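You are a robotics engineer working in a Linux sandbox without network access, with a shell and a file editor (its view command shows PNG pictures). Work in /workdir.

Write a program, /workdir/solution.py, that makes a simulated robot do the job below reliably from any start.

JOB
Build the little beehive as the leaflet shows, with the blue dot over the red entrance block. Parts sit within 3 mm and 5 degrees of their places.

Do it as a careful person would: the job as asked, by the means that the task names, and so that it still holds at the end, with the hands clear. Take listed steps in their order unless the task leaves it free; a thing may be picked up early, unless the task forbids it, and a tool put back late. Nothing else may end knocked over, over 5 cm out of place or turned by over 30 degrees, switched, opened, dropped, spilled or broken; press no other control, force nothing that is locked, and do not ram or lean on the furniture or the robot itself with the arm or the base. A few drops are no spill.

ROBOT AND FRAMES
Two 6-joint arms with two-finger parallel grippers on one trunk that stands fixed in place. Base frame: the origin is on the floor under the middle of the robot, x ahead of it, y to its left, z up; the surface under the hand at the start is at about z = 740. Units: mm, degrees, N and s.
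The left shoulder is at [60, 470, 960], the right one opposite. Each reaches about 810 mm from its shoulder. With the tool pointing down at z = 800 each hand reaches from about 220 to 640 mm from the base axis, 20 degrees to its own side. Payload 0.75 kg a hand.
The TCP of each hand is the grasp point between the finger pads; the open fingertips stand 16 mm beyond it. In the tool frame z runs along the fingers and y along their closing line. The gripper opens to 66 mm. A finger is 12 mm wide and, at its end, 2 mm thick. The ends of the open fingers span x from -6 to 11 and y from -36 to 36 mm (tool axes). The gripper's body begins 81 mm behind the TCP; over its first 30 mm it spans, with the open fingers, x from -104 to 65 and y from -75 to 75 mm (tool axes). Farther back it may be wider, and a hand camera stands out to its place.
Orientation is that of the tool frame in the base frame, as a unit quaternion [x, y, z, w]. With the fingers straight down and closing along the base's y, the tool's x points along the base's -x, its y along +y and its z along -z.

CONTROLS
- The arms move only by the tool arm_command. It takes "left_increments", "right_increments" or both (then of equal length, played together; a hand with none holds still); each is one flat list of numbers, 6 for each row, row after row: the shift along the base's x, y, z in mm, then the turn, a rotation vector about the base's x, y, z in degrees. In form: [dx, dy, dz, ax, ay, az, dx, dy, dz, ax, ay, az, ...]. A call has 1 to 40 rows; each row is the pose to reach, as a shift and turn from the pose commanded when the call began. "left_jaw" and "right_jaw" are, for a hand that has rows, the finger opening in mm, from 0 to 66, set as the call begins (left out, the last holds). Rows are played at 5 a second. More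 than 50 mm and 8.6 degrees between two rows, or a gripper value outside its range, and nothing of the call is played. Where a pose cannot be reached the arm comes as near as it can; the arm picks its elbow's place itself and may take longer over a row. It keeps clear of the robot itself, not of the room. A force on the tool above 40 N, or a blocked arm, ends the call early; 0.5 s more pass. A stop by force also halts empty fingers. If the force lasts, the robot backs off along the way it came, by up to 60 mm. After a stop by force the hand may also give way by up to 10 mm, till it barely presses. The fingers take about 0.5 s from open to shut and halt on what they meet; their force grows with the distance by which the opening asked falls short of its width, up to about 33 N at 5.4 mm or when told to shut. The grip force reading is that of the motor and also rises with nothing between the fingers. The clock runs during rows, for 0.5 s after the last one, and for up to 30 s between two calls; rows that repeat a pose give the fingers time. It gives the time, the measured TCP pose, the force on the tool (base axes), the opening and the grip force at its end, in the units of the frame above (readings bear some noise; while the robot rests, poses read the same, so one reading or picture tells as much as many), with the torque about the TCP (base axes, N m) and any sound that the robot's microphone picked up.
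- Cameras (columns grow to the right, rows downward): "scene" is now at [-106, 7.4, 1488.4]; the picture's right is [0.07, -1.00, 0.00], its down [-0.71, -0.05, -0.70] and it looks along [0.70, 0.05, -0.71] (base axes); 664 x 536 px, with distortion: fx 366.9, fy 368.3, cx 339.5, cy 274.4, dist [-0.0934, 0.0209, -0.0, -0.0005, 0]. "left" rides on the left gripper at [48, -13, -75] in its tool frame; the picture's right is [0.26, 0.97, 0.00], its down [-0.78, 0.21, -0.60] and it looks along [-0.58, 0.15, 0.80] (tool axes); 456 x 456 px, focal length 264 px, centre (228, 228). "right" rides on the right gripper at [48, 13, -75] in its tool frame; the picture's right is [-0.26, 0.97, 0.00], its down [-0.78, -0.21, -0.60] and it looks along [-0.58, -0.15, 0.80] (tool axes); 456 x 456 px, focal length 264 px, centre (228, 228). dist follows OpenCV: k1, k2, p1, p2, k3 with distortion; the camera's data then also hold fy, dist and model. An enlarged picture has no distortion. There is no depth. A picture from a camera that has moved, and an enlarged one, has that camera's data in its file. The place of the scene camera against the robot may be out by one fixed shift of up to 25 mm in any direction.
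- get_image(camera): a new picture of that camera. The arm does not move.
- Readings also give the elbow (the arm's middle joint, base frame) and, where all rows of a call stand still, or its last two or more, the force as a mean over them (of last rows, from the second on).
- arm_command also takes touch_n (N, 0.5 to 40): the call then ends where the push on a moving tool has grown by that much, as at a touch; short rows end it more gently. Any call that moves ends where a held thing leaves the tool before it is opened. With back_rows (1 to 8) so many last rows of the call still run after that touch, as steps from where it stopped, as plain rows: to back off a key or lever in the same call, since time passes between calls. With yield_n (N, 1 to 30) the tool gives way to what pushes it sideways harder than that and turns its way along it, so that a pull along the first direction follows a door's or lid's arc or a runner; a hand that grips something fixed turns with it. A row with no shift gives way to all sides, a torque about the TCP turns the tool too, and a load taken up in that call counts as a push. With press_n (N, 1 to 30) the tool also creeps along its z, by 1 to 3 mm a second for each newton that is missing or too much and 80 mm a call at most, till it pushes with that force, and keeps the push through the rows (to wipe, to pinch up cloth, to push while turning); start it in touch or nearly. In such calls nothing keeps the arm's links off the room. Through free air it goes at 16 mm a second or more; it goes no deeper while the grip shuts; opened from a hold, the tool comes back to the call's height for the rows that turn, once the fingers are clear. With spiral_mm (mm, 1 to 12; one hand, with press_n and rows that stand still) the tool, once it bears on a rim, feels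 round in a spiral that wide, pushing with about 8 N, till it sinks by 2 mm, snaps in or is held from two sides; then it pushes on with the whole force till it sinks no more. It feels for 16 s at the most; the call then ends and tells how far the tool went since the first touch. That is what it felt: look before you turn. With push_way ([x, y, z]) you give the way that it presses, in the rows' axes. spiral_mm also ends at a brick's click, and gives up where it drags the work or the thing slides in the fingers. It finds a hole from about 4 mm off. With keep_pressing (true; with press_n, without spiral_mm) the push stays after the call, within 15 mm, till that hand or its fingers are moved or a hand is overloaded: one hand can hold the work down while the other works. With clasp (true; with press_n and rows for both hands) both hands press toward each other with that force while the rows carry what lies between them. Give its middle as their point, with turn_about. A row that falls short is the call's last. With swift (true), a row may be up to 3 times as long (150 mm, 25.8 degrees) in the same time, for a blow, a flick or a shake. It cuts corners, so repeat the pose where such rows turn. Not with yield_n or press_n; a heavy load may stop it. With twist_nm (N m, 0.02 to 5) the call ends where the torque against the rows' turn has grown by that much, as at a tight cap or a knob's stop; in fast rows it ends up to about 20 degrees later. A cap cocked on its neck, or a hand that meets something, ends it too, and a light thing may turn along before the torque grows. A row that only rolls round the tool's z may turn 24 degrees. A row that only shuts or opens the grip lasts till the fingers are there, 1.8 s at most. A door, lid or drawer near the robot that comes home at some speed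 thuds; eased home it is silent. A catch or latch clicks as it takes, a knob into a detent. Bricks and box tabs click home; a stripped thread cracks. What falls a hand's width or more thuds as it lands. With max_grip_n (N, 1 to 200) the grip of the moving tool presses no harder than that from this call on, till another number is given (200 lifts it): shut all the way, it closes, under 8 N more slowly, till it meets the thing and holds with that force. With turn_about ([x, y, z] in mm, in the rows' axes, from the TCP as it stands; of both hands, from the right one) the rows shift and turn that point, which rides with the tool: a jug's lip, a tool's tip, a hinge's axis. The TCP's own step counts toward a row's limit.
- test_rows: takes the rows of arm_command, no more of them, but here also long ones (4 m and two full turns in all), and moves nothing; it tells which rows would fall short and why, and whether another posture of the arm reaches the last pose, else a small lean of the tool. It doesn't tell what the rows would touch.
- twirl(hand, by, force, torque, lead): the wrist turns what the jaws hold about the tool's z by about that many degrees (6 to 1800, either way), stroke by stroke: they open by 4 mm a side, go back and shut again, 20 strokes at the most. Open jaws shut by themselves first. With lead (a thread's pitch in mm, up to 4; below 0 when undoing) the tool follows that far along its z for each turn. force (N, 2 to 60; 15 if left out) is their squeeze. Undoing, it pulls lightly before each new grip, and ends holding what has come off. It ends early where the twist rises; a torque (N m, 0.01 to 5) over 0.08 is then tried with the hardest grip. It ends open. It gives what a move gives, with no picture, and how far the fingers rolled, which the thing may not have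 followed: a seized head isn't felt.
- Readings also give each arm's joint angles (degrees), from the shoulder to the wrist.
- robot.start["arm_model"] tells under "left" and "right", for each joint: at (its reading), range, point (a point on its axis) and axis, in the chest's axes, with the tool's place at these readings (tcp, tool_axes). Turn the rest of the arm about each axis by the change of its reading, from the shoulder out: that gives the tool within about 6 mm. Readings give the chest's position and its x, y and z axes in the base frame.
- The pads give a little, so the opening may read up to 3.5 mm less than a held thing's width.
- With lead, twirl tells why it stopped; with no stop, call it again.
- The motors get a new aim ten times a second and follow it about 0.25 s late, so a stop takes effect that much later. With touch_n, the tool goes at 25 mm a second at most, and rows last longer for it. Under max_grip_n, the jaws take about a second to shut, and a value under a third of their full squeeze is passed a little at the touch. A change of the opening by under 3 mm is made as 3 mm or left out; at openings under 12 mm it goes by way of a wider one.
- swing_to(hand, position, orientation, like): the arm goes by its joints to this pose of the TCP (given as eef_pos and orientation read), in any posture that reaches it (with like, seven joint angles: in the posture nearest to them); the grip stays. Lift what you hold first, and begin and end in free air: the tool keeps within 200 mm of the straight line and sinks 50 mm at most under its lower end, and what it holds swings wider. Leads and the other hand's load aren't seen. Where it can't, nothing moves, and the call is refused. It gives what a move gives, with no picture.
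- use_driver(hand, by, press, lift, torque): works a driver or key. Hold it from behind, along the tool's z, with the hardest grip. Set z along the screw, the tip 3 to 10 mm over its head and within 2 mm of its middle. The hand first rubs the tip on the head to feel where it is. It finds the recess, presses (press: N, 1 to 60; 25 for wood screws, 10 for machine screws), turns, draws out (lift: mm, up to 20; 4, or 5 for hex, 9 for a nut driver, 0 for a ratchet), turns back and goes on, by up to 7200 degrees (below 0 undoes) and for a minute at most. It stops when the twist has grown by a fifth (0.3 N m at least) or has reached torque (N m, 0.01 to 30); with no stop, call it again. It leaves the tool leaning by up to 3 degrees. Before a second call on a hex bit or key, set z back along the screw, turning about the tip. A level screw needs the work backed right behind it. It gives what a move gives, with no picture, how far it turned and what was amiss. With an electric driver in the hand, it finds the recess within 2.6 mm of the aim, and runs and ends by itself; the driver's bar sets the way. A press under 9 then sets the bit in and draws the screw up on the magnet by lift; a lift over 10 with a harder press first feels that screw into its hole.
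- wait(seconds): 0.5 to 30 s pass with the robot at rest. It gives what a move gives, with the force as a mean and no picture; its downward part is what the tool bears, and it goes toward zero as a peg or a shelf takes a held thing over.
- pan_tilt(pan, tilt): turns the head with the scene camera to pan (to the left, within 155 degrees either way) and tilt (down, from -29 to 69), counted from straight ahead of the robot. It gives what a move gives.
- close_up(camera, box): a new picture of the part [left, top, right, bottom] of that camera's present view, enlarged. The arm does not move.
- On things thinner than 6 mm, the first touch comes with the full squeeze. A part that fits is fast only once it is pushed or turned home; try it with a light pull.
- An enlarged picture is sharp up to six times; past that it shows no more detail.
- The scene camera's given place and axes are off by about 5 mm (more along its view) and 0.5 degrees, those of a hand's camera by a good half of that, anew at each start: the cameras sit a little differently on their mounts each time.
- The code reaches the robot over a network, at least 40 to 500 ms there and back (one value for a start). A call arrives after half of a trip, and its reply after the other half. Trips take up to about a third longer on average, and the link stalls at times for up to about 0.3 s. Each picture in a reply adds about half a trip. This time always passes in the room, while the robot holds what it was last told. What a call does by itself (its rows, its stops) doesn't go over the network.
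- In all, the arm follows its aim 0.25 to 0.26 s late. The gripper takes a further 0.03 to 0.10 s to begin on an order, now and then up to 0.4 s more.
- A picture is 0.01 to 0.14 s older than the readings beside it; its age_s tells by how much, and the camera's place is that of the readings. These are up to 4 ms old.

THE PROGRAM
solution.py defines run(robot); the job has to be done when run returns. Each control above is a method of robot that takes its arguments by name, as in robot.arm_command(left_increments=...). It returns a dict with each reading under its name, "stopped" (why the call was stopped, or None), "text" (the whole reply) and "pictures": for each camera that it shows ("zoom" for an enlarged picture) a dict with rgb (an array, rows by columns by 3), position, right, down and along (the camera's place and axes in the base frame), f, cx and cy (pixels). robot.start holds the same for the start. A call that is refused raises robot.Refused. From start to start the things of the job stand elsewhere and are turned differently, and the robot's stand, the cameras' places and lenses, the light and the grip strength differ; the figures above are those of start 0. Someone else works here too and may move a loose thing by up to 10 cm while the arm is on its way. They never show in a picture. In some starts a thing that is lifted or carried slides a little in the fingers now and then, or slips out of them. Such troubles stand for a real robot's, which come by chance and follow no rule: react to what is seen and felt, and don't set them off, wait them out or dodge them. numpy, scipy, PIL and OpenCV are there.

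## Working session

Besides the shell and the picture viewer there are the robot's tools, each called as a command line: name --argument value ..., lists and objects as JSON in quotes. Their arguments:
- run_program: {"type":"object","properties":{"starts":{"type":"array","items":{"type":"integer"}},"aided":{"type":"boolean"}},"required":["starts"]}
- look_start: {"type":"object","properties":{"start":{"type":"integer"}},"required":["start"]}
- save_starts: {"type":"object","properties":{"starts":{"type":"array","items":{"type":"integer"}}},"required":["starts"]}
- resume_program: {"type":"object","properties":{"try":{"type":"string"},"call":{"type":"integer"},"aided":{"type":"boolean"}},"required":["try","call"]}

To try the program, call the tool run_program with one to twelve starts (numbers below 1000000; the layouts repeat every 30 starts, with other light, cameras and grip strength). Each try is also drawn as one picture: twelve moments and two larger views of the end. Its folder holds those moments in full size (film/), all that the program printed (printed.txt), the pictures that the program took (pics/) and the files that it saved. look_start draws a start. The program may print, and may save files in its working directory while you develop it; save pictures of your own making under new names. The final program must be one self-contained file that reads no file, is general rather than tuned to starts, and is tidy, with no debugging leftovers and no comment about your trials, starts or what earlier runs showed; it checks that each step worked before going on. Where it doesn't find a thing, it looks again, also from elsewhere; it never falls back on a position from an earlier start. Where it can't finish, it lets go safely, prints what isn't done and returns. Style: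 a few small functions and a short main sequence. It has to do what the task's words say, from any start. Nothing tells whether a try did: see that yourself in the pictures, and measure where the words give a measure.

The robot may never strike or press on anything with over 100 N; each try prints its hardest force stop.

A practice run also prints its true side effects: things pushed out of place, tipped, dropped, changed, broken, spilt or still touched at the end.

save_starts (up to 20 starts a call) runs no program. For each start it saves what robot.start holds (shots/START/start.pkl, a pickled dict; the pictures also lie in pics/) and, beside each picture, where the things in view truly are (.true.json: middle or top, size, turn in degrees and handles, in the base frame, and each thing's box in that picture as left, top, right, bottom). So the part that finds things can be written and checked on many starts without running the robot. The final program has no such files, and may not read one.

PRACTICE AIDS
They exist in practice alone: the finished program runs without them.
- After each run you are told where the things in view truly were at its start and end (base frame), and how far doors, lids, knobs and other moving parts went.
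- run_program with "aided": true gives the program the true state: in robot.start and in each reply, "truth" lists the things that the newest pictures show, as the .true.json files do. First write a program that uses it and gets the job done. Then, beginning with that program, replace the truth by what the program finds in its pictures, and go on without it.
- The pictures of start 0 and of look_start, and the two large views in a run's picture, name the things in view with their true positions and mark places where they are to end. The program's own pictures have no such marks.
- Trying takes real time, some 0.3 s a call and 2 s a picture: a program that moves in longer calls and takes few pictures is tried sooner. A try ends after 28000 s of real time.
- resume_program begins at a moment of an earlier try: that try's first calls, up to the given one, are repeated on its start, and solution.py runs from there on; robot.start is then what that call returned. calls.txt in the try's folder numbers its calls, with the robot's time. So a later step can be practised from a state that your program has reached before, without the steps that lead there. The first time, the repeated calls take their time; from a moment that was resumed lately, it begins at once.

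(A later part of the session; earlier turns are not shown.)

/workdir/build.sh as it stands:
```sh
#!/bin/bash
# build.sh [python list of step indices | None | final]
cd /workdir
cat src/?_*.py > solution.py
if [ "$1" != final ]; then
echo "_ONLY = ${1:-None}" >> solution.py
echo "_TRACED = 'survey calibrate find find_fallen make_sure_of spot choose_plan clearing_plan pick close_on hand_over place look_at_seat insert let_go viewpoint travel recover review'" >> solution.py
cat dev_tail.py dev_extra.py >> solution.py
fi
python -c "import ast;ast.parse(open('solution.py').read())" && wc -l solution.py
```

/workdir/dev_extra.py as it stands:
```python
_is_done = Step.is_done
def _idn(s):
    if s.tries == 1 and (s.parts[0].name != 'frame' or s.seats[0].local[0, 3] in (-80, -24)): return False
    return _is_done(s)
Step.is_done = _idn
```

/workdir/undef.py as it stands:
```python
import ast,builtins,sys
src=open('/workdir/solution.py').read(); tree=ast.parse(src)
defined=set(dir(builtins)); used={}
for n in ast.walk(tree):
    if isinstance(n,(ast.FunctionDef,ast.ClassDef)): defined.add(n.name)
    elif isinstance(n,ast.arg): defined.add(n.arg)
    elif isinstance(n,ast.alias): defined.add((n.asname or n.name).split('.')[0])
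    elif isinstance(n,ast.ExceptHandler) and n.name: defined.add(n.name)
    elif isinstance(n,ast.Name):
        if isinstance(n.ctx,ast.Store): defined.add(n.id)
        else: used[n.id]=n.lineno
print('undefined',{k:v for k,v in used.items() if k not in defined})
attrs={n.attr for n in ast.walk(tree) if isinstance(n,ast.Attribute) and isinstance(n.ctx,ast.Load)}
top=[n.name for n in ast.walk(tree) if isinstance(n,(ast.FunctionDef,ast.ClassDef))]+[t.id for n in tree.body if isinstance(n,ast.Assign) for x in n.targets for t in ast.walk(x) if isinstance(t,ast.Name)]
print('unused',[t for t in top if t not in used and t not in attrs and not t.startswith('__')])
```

```bash
cd /workdir; cat dev_drops.py; cat dev_tail.py; cat ev.sh; cat tru.py; df -h /workdir | tail -1; du -sh runs
```

```text
_DROPS = dict(block=(1, 45), box=(0, 50), screen=(0, 90), feeder=(0, 50), frame=(1, 110), board=(0, 45), roof=(0, 60))
_pick, _send = pick, Arm.send
def pick(rig, part, visit):
    r = _S.setdefault('rnd', np.random.default_rng(int(abs(rig.things['leaflet'].pose[1, 3]) * 1e4)))
    chance, rows = _DROPS[part.name]
    _S['fuse'] = r.integers(5, rows) if not part.fell and r.random() < chance else 10 ** 9
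    _pick(rig, part, visit)
def _sd(s, commands, **k):
    if s.load and not k:
        if _S['fuse'] < len(commands):
            n, _S['fuse'] = _S['fuse'], 10 ** 9
            _send(s, commands[:n + 1]); load, s.load = s.load, None
            _log('DROP', load.name, _p(load.pose))
            _send(s, commands[n:n + 1] * 3, **{s.name + '_jaw': min(66, s.opening + 14)}); _send(s, commands[n:n + 1] * 3, **{s.name + '_jaw': 0.0})
            s.load = load; raise Trouble('practice drop')
        _S['fuse'] -= len(commands)
    _send(s, commands, **k)
Arm.send = _sd


# ================================================================ development only
import zlib as _zlib, time as _time, pickle as _pickle, traceback as _tb, os as _os, functools as _ft
np.set_printoptions(precision=1, suppress=True, linewidth=200)
_S = dict(depth=0, n=0, truth=[], rig=None, t=0, pic=0, log=None, shots=0)
def _log(*a):
    if _S['log'] is None: _S['log'] = open(_DIR + 'log.txt', 'w', buffering=1)
    print(f"{_S['n']:4d} {_S['t']:5.0f} " + ' ' * _S['depth'] + ' '.join(str(x) for x in a), file=_S['log'])
_DIR = ''
_print = print
def print(*a, **k):
    if 'file' not in k and str(a[0]).startswith('Setback'): return _log('SETBACK', *a)
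    _print(*a, **k)
class _Robot:
    def __init__(s, r):
        s.r, s.start, s.Refused, s.rec = r, r.start, r.Refused, []
        s.rec.append(('start', {}, r.start))
    def __getattr__(s, name):
        def call(**kw):
            try: reply = getattr(s.r, name)(**kw)
            except s.Refused as e:
                _log('REFUSED', name, e); s.rec.append((name, kw, str(e))); raise
            _S['n'] += 1; _S['t'] = reply.get('time', _S['t'])
            if reply.get('truth') and reply.get('pictures'): _S['truth'] = reply['truth']
            keep = {k: v for k, v in reply.items() if k not in ('pictures', 'text')}
            if reply.get('pictures'):
                keep['pictures'] = {k: dict(p, rgb=None, sum=int(p['rgb'].sum())) for k, p in reply['pictures'].items()}
                for p in reply['pictures'].values(): p['n'] = _S['n']
            s.rec.append((name, kw, keep))
            if name == 'arm_command':
                for h in ('left', 'right'):
                    if h + '_increments' in kw:
                        r = np.reshape(kw[h + '_increments'], (-1, 6))
                        extra = {k: v for k, v in kw.items() if 'increments' not in k}
                        _log('.', h[0], len(r), r[-1], extra or '', 'at', reply[h + '_eef_pos'], 'F', reply[h + '_contact_force'], 'op', reply[h + '_opening'], reply[h + '_finger_force'],
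                             reply['stopped'] or '', *[f'{k}={v}' for k, v in reply.items() if 'sound' in k or 'heard' in k])
            elif name != 'close_up': _log('.', name, reply.get('stopped') or '')
            new = set(reply) - _S.setdefault('keys', set(s.start) | {'truth'})
            new = {k for k in new if 'times' not in k and 'allow' not in k and 'mean' not in k}
            if new: _S['keys'] |= new; _log('NEWKEYS', {k: reply[k] for k in new})
            return reply
        return call
def _p(T):
    return f"{T[:3,3]} {Rotation.from_matrix(T[:3,:3]).as_euler('xyz',degrees=True)}"
def _name(x):
    if isinstance(x, (Body, Arm, Camera)): return x.name
    if isinstance(x, (int, float, np.floating)): return f'{x:.2f}'
    if isinstance(x, str): return x
    if isinstance(x, list) and x and isinstance(x[0], Body): return x[0].name
    if isinstance(x, Grasp): return f'G({x.width},{apply(x.local@PAD,(0,0,0))},tilt {np.degrees(np.arcsin(x.local[2,0])):.0f},side {np.degrees(np.arcsin(x.local[2,1])):.0f})'
    if isinstance(x, Visit): return f'V({x.reach.arm.name} {x.cost:.1f} {_name(x.grasp)})'
    if isinstance(x, Plan): return f'P({x.cost:.1f} {_name(x.take)} {" ".join(_p(m) + _name(v) for m, v in x.passes) or _name(x.leave)} {_p(x.leave.seat.pose())})'
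    return ''
def _trace(fn):
    @_ft.wraps(fn)
    def w(*a, **k):
        _log('>', fn.__name__, *filter(None, map(_name, a))); _S['depth'] += 1; t = _time.process_time()
        try: r = fn(*a, **k)
        except Exception as e:
            _log('!', fn.__name__, repr(e)); raise
        finally: _S['depth'] -= 1
        if _name(r) or _time.process_time() - t > 5: _log('<', fn.__name__, _name(r), f'cpu {_time.process_time()-t:.1f}')
        return r
    return w
_View_init = View.__init__
def _vi(s, picture, camera):
    _View_init(s, picture, camera); s.n = picture.get('n', 0)
View.__init__ = _vi
def _shot(world, views, bodies, tag):
    if not views: return
    _S.setdefault('snaps', []).append(dict(n=_S['n'], views=[(v.n, v.camera.pose) for v in views], solids=[(b.name, b.pose) for b in world.solids]))
def _true(body):
    c = [t for t in (_S['truth']['things'] if isinstance(_S['truth'], dict) else _S['truth']) if t['name'].endswith(body.name)]
    if not c: return ''
    t = min(c, key=lambda t: norm(np.array(t['centre']) - body.middle))
    return f"TRUE d={np.array(t['centre'])-body.middle} yaw {t['yaw']} tilt {t['tilt']} z {t['foot_top_z']}"
def _event(world, views, body, fn, args):
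    B = list({id(x): x for x in world.unsure + world.solids}.values()); ix = {id(x): k for k, x in enumerate(B)}
    ev = dict(n=_S['n'], fn=fn, body=ix[id(body)], views=[(v.n, ix[id(v.camera)]) for v in views], args=args[:2], truth=_S['truth'], table=world.table if fn == 'locate_fallen' else None,
              bodies=[(x.name, x.local, ix.get(id(x.parent)), x.slot) for x in B], cov=_zlib.compress(np.triu(world.covariance).tobytes(), 1))
    _S.setdefault('events', []).append(ev); return ev
def _seen(fn):
    def w(world, views, body, *a, **k):
        before = body.pose; ev = _event(world, views, body, fn.__name__, a); r = fn(world, views, body, *a, **k); ev['result'] = r
        views = views if isinstance(views, list) else [views]
        _log('=', fn.__name__, body.name, f'{r:.2f}', [round(float(support(edges_of(world, [v], world.riders(body)))), 2) for v in views], _p(body.pose), 'd', twist(inv(before) @ body.pose), _true(body))
        _shot(world, views, [b for b in world.solids if b.shape.materials[0] != ROBOT or 'finger' in b.name], fn.__name__)
        return r
    return w
for _n in _TRACED.split():
    if _n in globals(): globals()[_n] = _trace(globals()[_n])
track, best_fit, locate_fallen = _seen(track), _seen(best_fit), _seen(locate_fallen)
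_fit = fit
def fit(world, views, bodies):
    import sys
    r = _fit(world, views, bodies)
    if sys._getframe(1).f_code.co_name not in ('track', 'fits_from'):
        _log('= fit', len(bodies), f'{r:.2f}'); _shot(world, views, [b for b in world.solids if b.shape.materials[0] != ROBOT or 'finger' in b.name], 'fit')
    return r
_settle = Arm.settle
def _st(s, T, *a, **k):
    _settle(s, T, *a, **k); _log('settled', twist(inv(T) @ s.hand.pose).round(2).tolist(), 'q', s.angles)
Arm.settle = _st
_play = Arm.play
def _pl(s, path, free=True, **k):
    r = dict(n=_S['n'], arm=s.name, start=s.angles, cmd0=s.command, goal=path[-1], before=path[max(0, len(path) - 4)], rows=len(path), sag=s.sag, fric=s.friction, free=free, opts=k, load=s.load and s.load.name)
    _play(s, path, free, **k); _S.setdefault('plays', []).append(dict(r, cmd=s.command, end=s.angles))
Arm.play = _pl
_centre = centre
def centre(arm, seat):
    a, n = seat.miss(arm.load), _S['n']; _centre(arm, seat)
    if _S['n'] > n: _log('CENTRE', arm.load.name, (_S['n'] - n) // 2, a, seat.miss(arm.load))
_sink = sink
def sink(arm, seat, offset):
    a = twist(inv(seat.pose()) @ arm.load.pose); r = _sink(arm, seat, offset)
    _log('SINK', arm.load.name, bool(r), offset, 'from', a, 'to', twist(inv(seat.pose()) @ arm.load.pose)); return r
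_carry = carry
def carry(rig, part, plan):
    _carry(rig, part, plan); m = move(*part.shape.middle); t = twist(inv(plan.leave.seat.pose() @ m) @ part.pose @ m)
    _log('SEATED', part.name, bool(max(norm(t[:3]) / 2.3, norm(t[3:]) / 3.5) < 1) if plan.leave.seat.on else 'aside', t, _true(part))
_Rig_init = Rig.__init__
def _ri(s, robot):
    _S['rig'] = s; _Rig_init(s, robot)
Rig.__init__ = _ri
_steps = leaflet_steps
def leaflet_steps(rig):
    return [s for k, s in enumerate(_steps(rig)) if _ONLY is None or k in _ONLY]
_run = run
def run(robot):
    r = _Robot(robot); t = _time.process_time()
    try: _run(r)
    except Exception:
        _log(_tb.format_exc()); print(_tb.format_exc()[-400:])
    finally:
        rig = _S['rig']
        if rig and hasattr(rig, 'frames'):
            for arm in rig.arms: _log(arm.name, 'errors', Reach(arm).errors, 'base', twist(inv(arm.nominal) @ arm.base.local), 'sag', arm.sag.round(2).tolist(), 'fric', arm.friction.round(2).tolist())
            for b in (*rig.things.values(), *rig.frames): _log('END', b.name, _p(b.pose), 'rel', _p(inv(rig.things['floor'].pose) @ b.pose))
        _pickle.dump(_S.get('plays', []), open(_DIR + 'plays.pkl', 'wb'))
        _pickle.dump(_S.get('events', []), open(_DIR + 'events.pkl', 'wb'))
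        _pickle.dump(r.rec, open(_DIR + 'rec.pkl', 'wb'))
        _pickle.dump(list({s['n']: s for s in _S.get('snaps', [])}.values()), open(_DIR + 'snaps.pkl', 'wb'))
        print('calls', _S['n'], 'time', _S['t'], 'cpu', round(_time.process_time() - t))
#!/bin/bash
# ev.sh run : only the unusual events
for d in /workdir/runs/$1*; do echo "== $(basename $d) $(tail -2 $d/printed.txt | tr '\n' ' ')"; grep -E 'SINK \w+ False|SEATED \w+ False|SETBACK|Traceback|DROP|REFUSED|sound|heard|> find |= locate_fallen|= track \w+ 0\.[0-3]' $d/log.txt | sed -E 's/ +/ /g; s/\[ /[/g; s/ \]/]/g' | cut -c1-${2:-200} | head -${3:-30}; done
import pickle,glob,sys,numpy as np
np.set_printoptions(precision=1,suppress=True,linewidth=200)
def rel(t,b,yaw):
    y=np.radians(yaw); R=np.array([[np.cos(y),np.sin(y),0],[-np.sin(y),np.cos(y),0],[0,0,1]]); return R@(np.array(t['centre'])-b['centre'])
ALL={}
for p in sys.argv[1:]:
  for d in sorted(glob.glob(f'runs/{p}*')):
    rec=pickle.load(open(d+'/rec.pkl','rb')); last={}
    for n,(name,kw,r) in enumerate(rec):
        if isinstance(r,dict) and r.get('truth') and r.get('pictures'):
            T=r['truth']; T=T['things'] if isinstance(T,dict) else T; N={t['name'].split()[-1]:t for t in T}
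            for t in T:
                k=t['name'].split()[-1]; ref='floor' if k in('box','block') else 'box'
                if k not in('box','block','screen','feeder','frame','board','roof') or ref not in N: continue
                v=rel(t,N[ref],N[ref]['yaw'])
                if k=='frame':
                    if abs(v[0])>100 or abs(v[1])>10 or abs(v[2])>10: continue
                    i=round((v[0]+80)/28); k+=str(i); v=v-(-80+28*i,0,2)
                else: v=v-dict(box=(0,10.5,69),block=(0,-47,6),screen=(50,0,-9.5),feeder=(74.5,0,-14),board=(0,0,64),roof=(0,0,78))[k]
                last[k]=(v,(t['yaw']-N[ref]['yaw']+90)%180-90,t['tilt'],n)
    print(d[5:],' '.join(f"{k[:2]+k[5:6]*(k[:2]=='fr')}:{np.linalg.norm(v):.1f}/{max(abs(y),t):.0f}" for k,(v,y,t,n) in sorted(last.items())))
    for k,(v,*_) in last.items(): ALL.setdefault(k,[]).append(v)
for k,v in sorted(ALL.items()): print(k,len(v),np.mean(v,0),np.std(v,0))
/dev/vda        252G  8.3G   73G  11% /
6.7G	runs
```

```bash
cd /workdir && : > dev_extra.py && ./build.sh None && python undef.py; cp -r src old/src21
```

```text
1926 solution.py
undefined {}
unused []
```

run_program --starts '[200,201,202,203,204,205,206,207,208,209,210,211]' --aided true

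```text
start 200: the program ran to its end; ended at 1394 s after 547 calls; force stops 0; side effects: none; picture: runs/021_start200/film.png
truly, at the start (base frame, mm): hive floor middle [423.0, 206.0, 766.0], turned -91.0 degrees; entrance block middle [273.0, 204.0, 748.0], turned 56.0 degrees; hive box middle [549.0, 538.0, 795.0], turned -92.0 degrees; queen screen middle [454.0, -159.0, 813.0], turned -115.0 degrees; bee feeder middle [427.0, -264.0, 797.0], turned 100.0 degrees; comb frame middle [540.0, 26.0, 803.0], turned -115.0 degrees; comb frame middle [523.0, -11.0, 803.0], turned -115.0 degrees; comb frame middle [506.0, -47.0, 803.0], turned -115.0 degrees; comb frame middle [489.0, -83.0, 803.0], turned -115.0 degrees; comb frame middle [472.0, -119.0, 803.0], turned -115.0 degrees; cover board middle [302.0, -38.0, 754.0], turned -97.0 degrees; hive roof middle [351.0, 506.0, 778.0], turned -84.0 degrees; comb rack middle [498.0, -65.0, 755.0], turned -115.0 degrees
truly, at the end (base frame, mm): hive floor middle [423.0, 206.0, 766.0], turned -91.0 degrees; entrance block middle [376.0, 207.0, 772.0], turned -91.0 degrees; hive box middle [434.0, 206.0, 835.0], turned -92.0 degrees; comb frame middle [436.0, 285.0, 837.0], turned -91.0 degrees; comb frame middle [435.0, 202.0, 837.0], turned -91.0 degrees; comb frame middle [435.0, 229.0, 837.0], turned 88.0 degrees; cover board middle [434.0, 206.0, 899.0], turned -92.0 degrees; hive roof middle [434.0, 205.0, 913.0], turned -91.0 degrees
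The hive is built.
calls 547 time 1394.1 cpu 277

start 201: the program ran to its end; ended at 1164 s after 414 calls; force stops 0; side effects: none; picture: runs/021_start201/film.png
truly, at the start (base frame, mm): hive floor middle [411.0, 130.0, 766.0], turned -96.0 degrees; entrance block middle [497.0, 276.0, 748.0], turned -178.0 degrees; hive box middle [560.0, 413.0, 795.0], turned -102.0 degrees; queen screen middle [464.0, -244.0, 813.0], turned -101.0 degrees; bee feeder middle [335.0, -318.0, 797.0], turned -14.0 degrees; comb frame middle [501.0, -44.0, 803.0], turned -101.0 degrees; comb frame middle [493.0, -83.0, 803.0], turned -101.0 degrees; comb frame middle [486.0, -122.0, 803.0], turned -101.0 degrees; comb frame middle [479.0, -162.0, 803.0], turned -101.0 degrees; comb frame middle [472.0, -201.0, 803.0], turned -101.0 degrees; cover board middle [304.0, -104.0, 754.0], turned 86.0 degrees; hive roof middle [367.0, 422.0, 778.0], turned -100.0 degrees; comb rack middle [483.0, -142.0, 755.0], turned -101.0 degrees
truly, at the end (base frame, mm): hive floor middle [411.0, 130.0, 766.0], turned -96.0 degrees; entrance block middle [364.0, 135.0, 772.0], turned -96.0 degrees; hive box middle [421.0, 128.0, 835.0], turned -96.0 degrees; queen screen middle [416.0, 79.0, 825.0], turned 84.0 degrees; bee feeder middle [413.0, 54.0, 821.0], turned -96.0 degrees; comb frame middle [418.0, 97.0, 837.0], turned -97.0 degrees; comb frame middle [430.0, 207.0, 837.0], turned 84.0 degrees; comb frame middle [372.0, -42.0, 765.0], turned -98.0 degrees; comb frame middle [478.0, -163.0, 803.0], turned -100.0 degrees; comb frame middle [471.0, -202.0, 803.0], turned -100.0 degrees; cover board middle [304.0, -104.0, 754.0], turned 86.0 degrees;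 hive roof middle [367.0, 422.0, 778.0], turned -100.0 degrees
Not in place: frame, frame, frame, board, roof.
calls 414 time 1163.8 cpu 329

start 202: the program ran to its end; ended at 1486 s after 609 calls; force stops 0; side effects: none; picture: runs/021_start202/film.png
truly, at the start (base frame, mm): hive floor middle [491.0, 65.0, 766.0], turned -96.0 degrees; entrance block middle [343.0, 109.0, 748.0], turned 44.0 degrees; hive box middle [734.0, 382.0, 795.0], turned -169.0 degrees; queen screen middle [565.0, -322.0, 813.0], turned -93.0 degrees; bee feeder middle [389.0, -380.0, 797.0], turned -176.0 degrees; comb frame middle [576.0, -118.0, 803.0], turned -93.0 degrees; comb frame middle [574.0, -158.0, 803.0], turned -93.0 degrees; comb frame middle [572.0, -198.0, 803.0], turned -93.0 degrees; comb frame middle [570.0, -238.0, 803.0], turned -93.0 degrees; comb frame middle [567.0, -278.0, 803.0], turned -93.0 degrees; cover board middle [388.0, -188.0, 754.0], turned -111.0 degrees; hive roof middle [466.0, 355.0, 778.0], turned -86.0 degrees; comb rack middle [571.0, -218.0, 755.0], turned -93.0 degrees
truly, at the end (base frame, mm): hive floor middle [491.0, 65.0, 766.0], turned -96.0 degrees; entrance block middle [445.0, 69.0, 772.0], turned -96.0 degrees; hive box middle [502.0, 64.0, 835.0], turned -96.0 degrees; comb frame middle [510.0, 142.0, 837.0], turned 84.0 degrees; cover board middle [503.0, 63.0, 899.0], turned -96.0 degrees; hive roof middle [502.0, 63.0, 913.0], turned -96.0 degrees
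The hive is built.
calls 609 time 1485.9 cpu 244

start 203: the program ran to its end; ended at 1382 s after 597 calls; force stops 0; side effects: none; picture: runs/021_start203/film.png
truly, at the start (base frame, mm): hive floor middle [460.0, 98.0, 766.0], turned -4.0 degrees; entrance block middle [297.0, 153.0, 748.0], turned 81.0 degrees; hive box middle [500.0, 373.0, 795.0], turned -89.0 degrees; queen screen middle [511.0, -271.0, 813.0], turned -94.0 degrees; bee feeder middle [340.0, -324.0, 797.0], turned -75.0 degrees; comb frame middle [524.0, -68.0, 803.0], turned -94.0 degrees; comb frame middle [521.0, -108.0, 803.0], turned -94.0 degrees; comb frame middle [519.0, -148.0, 803.0], turned -94.0 degrees; comb frame middle [516.0, -187.0, 803.0], turned -94.0 degrees; comb frame middle [514.0, -227.0, 803.0], turned -94.0 degrees; cover board middle [333.0, -139.0, 754.0], turned -91.0 degrees; hive roof middle [313.0, 407.0, 778.0], turned -92.0 degrees; comb rack middle [518.0, -168.0, 755.0], turned -94.0 degrees; beehive leaflet middle [757.0, 85.0, 873.0], turned -95.0 degrees
truly, at the end (base frame, mm): hive floor middle [460.0, 98.0, 766.0], turned -4.0 degrees; entrance block middle [457.0, 51.0, 772.0], turned -4.0 degrees; hive box middle [460.0, 109.0, 835.0], turned -4.0 degrees; comb frame middle [492.0, 107.0, 837.0], turned -4.0 degrees; comb frame middle [409.0, 112.0, 837.0], turned -4.0 degrees; cover board middle [460.0, 109.0, 899.0], turned -4.0 degrees; hive roof middle [461.0, 108.0, 913.0], turned 176.0 degrees
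The hive is built.
calls 597 time 1381.9 cpu 291

start 204: the program ran to its end; ended at 1356 s after 593 calls; force stops 0; side effects: none; picture: runs/021_start204/film.png
truly, at the start (base frame, mm): hive floor middle [495.0, 108.0, 766.0], turned -176.0 degrees; entrance block middle [308.0, 62.0, 748.0], turned 155.0 degrees; hive box middle [581.0, 392.0, 795.0], turned -95.0 degrees; queen screen middle [549.0, -285.0, 813.0], turned -86.0 degrees; bee feeder middle [503.0, -371.0, 797.0], turned 2.0 degrees; comb frame middle [534.0, -81.0, 803.0], turned -86.0 degrees; comb frame middle [537.0, -121.0, 803.0], turned -86.0 degrees; comb frame middle [540.0, -161.0, 803.0], turned -86.0 degrees; comb frame middle [543.0, -201.0, 803.0], turned -86.0 degrees; comb frame middle [546.0, -241.0, 803.0], turned -86.0 degrees; cover board middle [344.0, -190.0, 754.0], turned -94.0 degrees; hive roof middle [370.0, 376.0, 778.0], turned -97.0 degrees; comb rack middle [541.0, -181.0, 755.0], turned -86.0 degrees; beehive leaflet middle [789.0, 97.0, 873.0], turned -102.0 degrees
truly, at the end (base frame, mm): hive floor middle [496.0, 108.0, 766.0], turned -177.0 degrees; hive box middle [498.0, 97.0, 835.0], turned -177.0 degrees; comb frame middle [466.0, 95.0, 837.0], turned 3.0 degrees; cover board middle [498.0, 98.0, 899.0], turned -177.0 degrees; hive roof middle [497.0, 97.0, 913.0], turned -177.0 degrees
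The hive is built.
calls 593 time 1356.2 cpu 264

start 205: the program ran to its end; ended at 1568 s after 653 calls; force stops 0; side effects: none; picture: runs/021_start205/film.png
truly, at the start (base frame, mm): hive floor middle [506.0, 74.0, 766.0], turned -97.0 degrees; entrance block middle [363.0, 96.0, 748.0], turned -96.0 degrees; hive box middle [675.0, 398.0, 795.0], turned -98.0 degrees; queen screen middle [519.0, -294.0, 813.0], turned -97.0 degrees; bee feeder middle [347.0, -363.0, 797.0], turned -78.0 degrees; comb frame middle [545.0, -92.0, 803.0], turned -97.0 degrees; comb frame middle [540.0, -132.0, 803.0], turned -97.0 degrees; comb frame middle [535.0, -171.0, 803.0], turned -97.0 degrees; comb frame middle [530.0, -211.0, 803.0], turned -97.0 degrees; comb frame middle [525.0, -251.0, 803.0], turned -97.0 degrees; cover board middle [379.0, -156.0, 754.0], turned -96.0 degrees; hive roof middle [454.0, 353.0, 778.0], turned 80.0 degrees; comb rack middle [532.0, -191.0, 755.0], turned -97.0 degrees; beehive leaflet middle [745.0, 9.0, 873.0], turned -95.0 degrees
truly, at the end (base frame, mm): hive floor middle [506.0, 74.0, 766.0], turned -97.0 degrees; entrance block middle [459.0, 79.0, 772.0], turned -97.0 degrees; hive box middle [517.0, 72.0, 835.0], turned -97.0 degrees; comb frame middle [528.0, 151.0, 837.0], turned 83.0 degrees; cover board middle [517.0, 72.0, 899.0], turned -97.0 degrees; hive roof middle [516.0, 72.0, 913.0], turned 83.0 degrees
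The hive is built.
calls 653 time 1567.7 cpu 268

start 206: the program ran to its end; ended at 1100 s after 514 calls; force stops 0; side effects: none; picture: runs/021_start206/film.png
truly, at the start (base frame, mm): hive floor middle [417.0, 2.0, 766.0], turned -90.0 degrees; entrance block middle [256.0, -49.0, 748.0], turned 122.0 degrees; hive box middle [505.0, 286.0, 795.0], turned -95.0 degrees; queen screen middle [453.0, -369.0, 813.0], turned -93.0 degrees; bee feeder middle [268.0, -506.0, 797.0], turned -57.0 degrees; comb frame middle [462.0, -165.0, 803.0], turned -93.0 degrees; comb frame middle [460.0, -205.0, 803.0], turned -93.0 degrees; comb frame middle [458.0, -245.0, 803.0], turned -93.0 degrees; comb frame middle [456.0, -285.0, 803.0], turned -93.0 degrees; comb frame middle [455.0, -325.0, 803.0], turned -93.0 degrees; cover board middle [284.0, -268.0, 754.0], turned -80.0 degrees; hive roof middle [307.0, 336.0, 778.0], turned -89.0 degrees; comb rack middle [457.0, -265.0, 755.0], turned -93.0 degrees; beehive leaflet middle [678.0, -71.0, 873.0], turned -89.0 degrees
truly, at the end (base frame, mm): hive floor middle [417.0, 2.0, 766.0], turned -90.0 degrees; entrance block middle [370.0, 2.0, 772.0], turned 90.0 degrees; hive box middle [429.0, 3.0, 835.0], turned -90.0 degrees; comb frame middle [428.0, -29.0, 837.0], turned -90.0 degrees; comb frame middle [429.0, 55.0, 837.0], turned -89.0 degrees; cover board middle [429.0, 4.0, 899.0], turned 90.0 degrees; hive roof middle [429.0, 3.0, 913.0], turned 91.0 degrees
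The hive is built.
calls 514 time 1099.9 cpu 240

start 207: the program ran to its end; ended at 1301 s after 539 calls; force stops 0; side effects: none; picture: runs/021_start207/film.png
truly, at the start (base frame, mm): hive floor middle [472.0, 146.0, 766.0], turned 177.0 degrees; entrance block middle [271.0, 202.0, 748.0], turned 180.0 degrees; hive box middle [627.0, 482.0, 795.0], turned 169.0 degrees; queen screen middle [456.0, -187.0, 813.0], turned -105.0 degrees; bee feeder middle [426.0, -287.0, 797.0], turned 79.0 degrees; comb frame middle [509.0, 10.0, 803.0], turned -105.0 degrees; comb frame middle [499.0, -29.0, 803.0], turned -105.0 degrees; comb frame middle [488.0, -68.0, 803.0], turned -105.0 degrees; comb frame middle [478.0, -106.0, 803.0], turned -105.0 degrees; comb frame middle [468.0, -145.0, 803.0], turned -105.0 degrees; cover board middle [288.0, -83.0, 754.0], turned -98.0 degrees; hive roof middle [352.0, 486.0, 778.0], turned -88.0 degrees; comb rack middle [483.0, -87.0, 755.0], turned -105.0 degrees; beehive leaflet middle [715.0, 93.0, 873.0], turned -95.0 degrees
truly, at the end (base frame, mm): hive floor middle [472.0, 146.0, 766.0], turned 177.0 degrees; entrance block middle [476.0, 193.0, 772.0], turned -3.0 degrees; hive box middle [472.0, 135.0, 835.0], turned 177.0 degrees; comb frame middle [440.0, 137.0, 837.0], turned 177.0 degrees; comb frame middle [524.0, 131.0, 837.0], turned 177.0 degrees; comb frame middle [469.0, 135.0, 837.0], turned -3.0 degrees; cover board middle [472.0, 135.0, 899.0], turned -3.0 degrees; hive roof middle [473.0, 134.0, 913.0], turned -3.0 degrees
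The hive is built.
calls 539 time 1301.3 cpu 256

start 208: the program ran to its end; ended at 1405 s after 616 calls; force stops 0; side effects: none; picture: runs/021_start208/film.png
truly, at the start (base frame, mm): hive floor middle [454.0, 82.0, 766.0], turned -99.0 degrees; entrance block middle [291.0, 161.0, 748.0], turned -87.0 degrees; hive box middle [570.0, 361.0, 795.0], turned -88.0 degrees; queen screen middle [478.0, -290.0, 813.0], turned -96.0 degrees; bee feeder middle [526.0, -367.0, 797.0], turned 83.0 degrees; comb frame middle [500.0, -88.0, 803.0], turned -96.0 degrees; comb frame middle [496.0, -128.0, 803.0], turned -96.0 degrees; comb frame middle [492.0, -167.0, 803.0], turned -96.0 degrees; comb frame middle [487.0, -207.0, 803.0], turned -96.0 degrees; comb frame middle [483.0, -247.0, 803.0], turned -96.0 degrees; cover board middle [293.0, -174.0, 754.0], turned -97.0 degrees; hive roof middle [389.0, 366.0, 778.0], turned -94.0 degrees; comb rack middle [490.0, -187.0, 755.0], turned -96.0 degrees
truly, at the end (base frame, mm): hive floor middle [454.0, 82.0, 766.0], turned -99.0 degrees; entrance block middle [407.0, 90.0, 772.0], turned 81.0 degrees; hive box middle [464.0, 80.0, 835.0], turned -99.0 degrees; comb frame middle [473.0, 132.0, 837.0], turned 81.0 degrees; cover board middle [464.0, 79.0, 899.0], turned 81.0 degrees; hive roof middle [464.0, 79.0, 913.0], turned 81.0 degrees
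The hive is built.
calls 616 time 1404.6 cpu 259

start 209: the program ran to its end; ended at 1349 s after 576 calls; force stops 0; side effects: none; picture: runs/021_start209/film.png
truly, at the start (base frame, mm): hive floor middle [403.0, 159.0, 766.0], turned -87.0 degrees; entrance block middle [524.0, 250.0, 748.0], turned -61.0 degrees; hive box middle [492.0, 430.0, 795.0], turned -90.0 degrees; queen screen middle [512.0, -256.0, 813.0], turned -87.0 degrees; bee feeder middle [273.0, 130.0, 797.0], turned -8.0 degrees; comb frame middle [503.0, -53.0, 803.0], turned -87.0 degrees; comb frame middle [505.0, -93.0, 803.0], turned -87.0 degrees; comb frame middle [507.0, -133.0, 803.0], turned -87.0 degrees; comb frame middle [509.0, -173.0, 803.0], turned -87.0 degrees; comb frame middle [511.0, -213.0, 803.0], turned -87.0 degrees; cover board middle [349.0, -117.0, 754.0], turned -80.0 degrees; hive roof middle [292.0, 461.0, 778.0], turned -83.0 degrees; comb rack middle [508.0, -153.0, 755.0], turned -87.0 degrees; beehive leaflet middle [725.0, 91.0, 873.0], turned -101.0 degrees
truly, at the end (base frame, mm): hive floor middle [403.0, 159.0, 766.0], turned -87.0 degrees; entrance block middle [356.0, 156.0, 772.0], turned -87.0 degrees; hive box middle [414.0, 160.0, 835.0], turned -87.0 degrees; bee feeder middle [418.0, 85.0, 821.0], turned 93.0 degrees; comb frame middle [409.0, 239.0, 837.0], turned 93.0 degrees; cover board middle [414.0, 159.0, 899.0], turned -87.0 degrees; hive roof middle [414.0, 160.0, 913.0], turned 93.0 degrees
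The hive is built.
calls 576 time 1348.8 cpu 253

start 210: the program ran to its end; ended at 1376 s after 592 calls; force stops 0; side effects: none; picture: runs/021_start210/film.png
truly, at the start (base frame, mm): hive floor middle [481.0, 81.0, 766.0], turned -92.0 degrees; entrance block middle [620.0, 116.0, 748.0], turned 123.0 degrees; hive box middle [585.0, 387.0, 795.0], turned -92.0 degrees; queen screen middle [562.0, -317.0, 813.0], turned -98.0 degrees; bee feeder middle [433.0, -406.0, 797.0], turned -73.0 degrees; comb frame middle [592.0, -115.0, 803.0], turned -98.0 degrees; comb frame middle [586.0, -155.0, 803.0], turned -98.0 degrees; comb frame middle [580.0, -195.0, 803.0], turned -98.0 degrees; comb frame middle [574.0, -234.0, 803.0], turned -98.0 degrees; comb frame middle [568.0, -274.0, 803.0], turned -98.0 degrees; cover board middle [406.0, -189.0, 754.0], turned -87.0 degrees; hive roof middle [396.0, 354.0, 778.0], turned -97.0 degrees; comb rack middle [577.0, -214.0, 755.0], turned -98.0 degrees; beehive leaflet middle [796.0, -12.0, 873.0], turned -83.0 degrees
truly, at the end (base frame, mm): hive floor middle [483.0, 81.0, 766.0], turned -92.0 degrees; entrance block middle [436.0, 82.0, 772.0], turned 88.0 degrees; hive box middle [493.0, 80.0, 835.0], turned -92.0 degrees; cover board middle [493.0, 80.0, 899.0], turned -92.0 degrees; hive roof middle [493.0, 79.0, 913.0], turned 88.0 degrees
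The hive is built.
calls 592 time 1376.0 cpu 241

start 211: the program ran to its end; ended at 1062 s after 492 calls; force stops 0; side effects: none; picture: runs/021_start211/film.png
truly, at the start (base frame, mm): hive floor middle [426.0, 24.0, 766.0], turned -177.0 degrees; entrance block middle [253.0, 40.0, 748.0], turned 88.0 degrees; hive box middle [616.0, 345.0, 795.0], turned 168.0 degrees; queen screen middle [462.0, -383.0, 813.0], turned -91.0 degrees; bee feeder middle [441.0, -469.0, 797.0], turned 61.0 degrees; comb frame middle [467.0, -179.0, 803.0], turned -91.0 degrees; comb frame middle [466.0, -219.0, 803.0], turned -91.0 degrees; comb frame middle [465.0, -259.0, 803.0], turned -91.0 degrees; comb frame middle [464.0, -299.0, 803.0], turned -91.0 degrees; comb frame middle [463.0, -339.0, 803.0], turned -91.0 degrees; cover board middle [295.0, -244.0, 754.0], turned -88.0 degrees; hive roof middle [363.0, 340.0, 778.0], turned -88.0 degrees; comb rack middle [465.0, -279.0, 755.0], turned -91.0 degrees; beehive leaflet middle [676.0, -89.0, 873.0], turned -95.0 degrees
truly, at the end (base frame, mm): hive floor middle [427.0, 24.0, 766.0], turned -177.0 degrees; entrance block middle [425.0, 71.0, 772.0], turned 3.0 degrees; hive box middle [429.0, 14.0, 835.0], turned -177.0 degrees; comb frame middle [508.0, 19.0, 837.0], turned 3.0 degrees; comb frame middle [396.0, 12.0, 837.0], turned 3.0 degrees; comb frame middle [481.0, 17.0, 837.0], turned 3.0 degrees; cover board middle [429.0, 14.0, 899.0], turned -177.0 degrees; hive roof middle [429.0, 14.0, 913.0], turned -177.0 degrees
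The hive is built.
calls 492 time 1061.5 cpu 245
```

```bash
cd /workdir; ./ev.sh 021 220 40; python tru.py 021 | head -12
```

```text
== 021_start200 The hive is built. calls 547 time 1394.1 cpu 277 
 394 978 SETBACK Setback: the left arm: stopped in row 5 (left hand): the held thing left the tool; the commanded pose is now the measured one.
 403 1006 > find frame
 404 1006 = locate_fallen frame 0.75 [0.74] [455. 225. 783.6] [18.1 21.6 -89.4] d [-15. 19.1 -2.3 16.8 21.9 -1.6] TRUE d=[-4.3 -5. 8.3] yaw -91.0 tilt 0 z [786.0, 888.0]
 411 1036 = locate_fallen frame 0.68 [0.68, 0.63, 0.7] [434.1 211.2 786.1] [-0.1 0.1 88.9] d [11.8 -17.8 13.6 33.5 -26.9 -172.9] TRUE d=[1. -9.2 -0.1] yaw -91.0 tilt 0 z [786.0, 888.0]
== 021_start201 Not in place: frame, frame, frame, board, roof. calls 414 time 1163.8 cpu 329 
 63 215 SINK block False [0. 0.] from [-0.1 -0.9 20.6 -0.1 0.1 -0.1] to [0.8 1.1 2.9 0.5 0.2 0.]
 374 961 SETBACK Setback: the right arm: stopped in row 5 (right hand): the held thing left the tool; the commanded pose is now the measured one.
 379 974 > find frame
 380 974 = locate_fallen frame 0.74 [0.74] [404.5 -85.6 759.3] [58.4 -80.9 -99.1] d [-27.7 -86.4 -8. 49.1 -71.6 42.7] TRUE d=[6.2 10.8 1.4] yaw -98.0 tilt 85 z [743.0, 786.0]
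 387 1003 = locate_fallen frame 0.76 [0.83, 0.69, 0.69] [403.5 -85.7 760.3] [57.6 -81. -98.3] d [1. -0.5 0.8 -0.1 0. 0.2] TRUE d=[7.2 10.7 0.4] yaw -98.0 tilt 85 z [743.0, 786.0]
 387 1003 SETBACK Setback: no hand can bring the frame to its place.
 392 1048 SETBACK Setback: no hand can bring the frame to its place.
 395 1065 SETBACK Setback: no hand can bring the frame to its place.
 398 1080 SETBACK Setback: no hand can bring the frame to its place.
 401 1096 SETBACK Setback: no hand can bring the frame to its place.
 404 1112 SETBACK Setback: no hand can bring the frame to its place.
 407 1128 SETBACK Setback: no hand can bring the frame to its place.
 410 1145 SETBACK Setback: no hand can bring the frame to its place.
== 021_start202 The hive is built. calls 609 time 1485.9 cpu 244 
== 021_start203 The hive is built. calls 597 time 1381.9 cpu 291 
 183 442 SETBACK Setback: the right arm: stopped in row 9 (right hand): the held thing left the tool; the commanded pose is now the measured one.
 192 465 > find feeder
 193 465 = locate_fallen feeder 0.51 [0.51] [291.9 -286.1 857.8] [-158.6 65.2 -161.4] d [-28.8 100.7 115.9 121.9 69.9 -84.7] TRUE d=[45.8 -48.5 -77.5] yaw 96.0 tilt 90 z [740.0, 776.0]
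 200 496 = locate_fallen feeder 0.84 [0.85, 0.82, 0.78] [393. -271.9 758.5] [-162.8 -89.8 -101.6] d [48.1 30.9 130.5 15.9 102.6 -118.9] TRUE d=[-8.5 -10.3 -0.2] yaw 96.0 tilt 90 z [740.0, 776.0]
 385 920 SINK frame False [0. 0.] from [-0.6 0.2 29.4 0. 0.4 -0.1] to [3. -2.9 6.1 -0.7 -0.4 0.4]
== 021_start204 The hive is built. calls 593 time 1356.2 cpu 264 
 153 386 SINK screen False [0. 0.] from [1.1 1.1 112.5 0.2 -0.2 0.2] to [2.1 -2.5 4.6 -0.9 -0.3 0.]
 537 1241 SINK board False [0. 0.] from [-0.1 0.4 10.8 0.2 0.3 -0.2] to [0.7 0.9 3. 0.2 0. -0.2]
== 021_start205 The hive is built. calls 653 time 1567.7 cpu 268 
 592 1445 SINK board False [0. 0.] from [0.5 -0.1 8.5 -0.4 -0.1 -0.1] to [-3.1 2. 12.3 0.5 0.9 -0.1]
== 021_start206 The hive is built. calls 514 time 1099.9 cpu 240 
 345 745 SINK frame False [0. 0.] from [0. 0.5 30.8 0.3 0.5 0.3] to [-2.3 1.4 24.5 0.4 0.6 0.6]
== 021_start207 The hive is built. calls 539 time 1301.3 cpu 256 
== 021_start208 The hive is built. calls 616 time 1404.6 cpu 259 
 501 1177 SINK frame False [0. 0.] from [-0.4 -1. 30.4 -0.1 0.2 -0.1] to [-0.9 -1.6 6.5 -0.5 0.1 -0.4]
 541 1267 SINK board False [0. 0.] from [-0.2 0.2 8.6 -0.1 -0. 0.1] to [-0.2 0.6 3.3 0.1 0. -0.2]
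 551 1278 SINK board False [0. 0.] from [-0.4 -0.7 7.8 -0.2 0. 0.] to [-1.2 -0.6 5.3 -0.1 0.3 0.3]
 555 1283 SINK board False [0.8 0.8] from [1.3 0.4 10. -0.2 -0.3 0.2] to [0.6 1.4 3.8 0.2 0.3 0.1]
== 021_start209 The hive is built. calls 576 time 1348.8 cpu 253 
== 021_start210 The hive is built. calls 592 time 1376.0 cpu 241 
== 021_start211 The hive is built. calls 492 time 1061.5 cpu 245 
 319 716 SINK frame False [0. 0.] from [1.1 0.2 30.1 0.1 -0.1 0.1] to [-1.5 -1.4 24.3 -0.1 0.3 0.1]
021_start200 bl:0.2/0 bo:0.0/0 bo:0.5/1 fe:2.6/1 fr0:1.2/1 fr1:0.2/1 fr2:1.0/0 fr3:1.1/1 fr4:1.5/1 ro:1.0/1 sc:0.9/0
021_start201 bl:0.3/0 bo:297.6/2 bo:1.0/0 fe:0.2/0 fr0:0.8/0 fr4:0.9/1 ro:328.0/4 sc:0.9/0
021_start202 bl:1.2/0 bo:1.4/0 bo:0.6/0 fe:0.8/0 fr0:1.6/0 fr1:0.9/1 fr2:1.0/0 fr3:1.1/0 fr4:1.8/0 ro:1.0/0 sc:1.4/1
021_start203 bl:0.3/0 bo:0.0/0 bo:0.9/0 fe:1.1/0 fr0:1.8/0 fr1:1.1/0 fr2:0.7/0 fr3:0.3/0 fr4:0.2/0 ro:1.4/0 sc:0.7/0
021_start204 bl:0.5/0 bo:1.0/0 bo:1.5/0 fe:0.6/0 fr0:1.2/0 fr1:1.0/0 fr2:1.0/0 fr3:0.8/0 fr4:0.3/0 ro:1.0/0 sc:0.6/0
021_start205 bl:0.8/0 bo:0.0/0 bo:0.9/0 fe:1.9/0 fr0:1.3/0 fr1:0.7/0 fr2:0.8/0 fr3:0.5/0 fr4:0.3/0 ro:1.0/0 sc:0.8/0
021_start206 bl:0.0/0 bo:1.0/0 bo:1.8/0 fe:1.1/1 fr0:1.0/0 fr1:0.0/1 fr2:1.0/1 fr3:1.0/1 fr4:1.0/0 ro:0.0/1 sc:0.5/0
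021_start207 bl:1.5/0 bo:0.0/0 bo:0.8/0 fe:1.6/0 fr0:1.2/0 fr1:1.3/0 fr2:0.3/0 fr3:1.0/0 fr4:0.3/0 ro:1.4/0 sc:0.6/1
021_start208 bl:0.9/0 bo:1.0/0 bo:0.5/0 fe:1.7/0 fr0:1.1/0 fr1:1.1/0 fr2:0.7/0 fr3:1.9/0 fr4:1.1/0 ro:1.0/0 sc:1.1/1
021_start209 bl:0.5/0 bo:1.0/0 bo:0.7/0 fe:0.6/0 fr0:1.2/0 fr1:1.2/0 fr2:1.6/0 fr3:0.8/0 fr4:0.3/0 ro:0.0/0 sc:0.6/0
021_start210 bl:0.6/0 bo:0.0/0 bo:0.8/0 fe:2.2/0 fr0:1.5/0 fr1:1.2/0 fr2:1.5/0 fr3:1.0/1 fr4:1.0/0 ro:1.0/0 sc:0.6/1
021_start211 bl:0.5/0 bo:0.0/0 bo:1.5/0 fe:0.6/0 fr0:1.2/0 fr1:0.3/0 fr2:1.3/0 fr3:0.8/0 fr4:1.1/0 ro:0.0/0 sc:0.8/0
```

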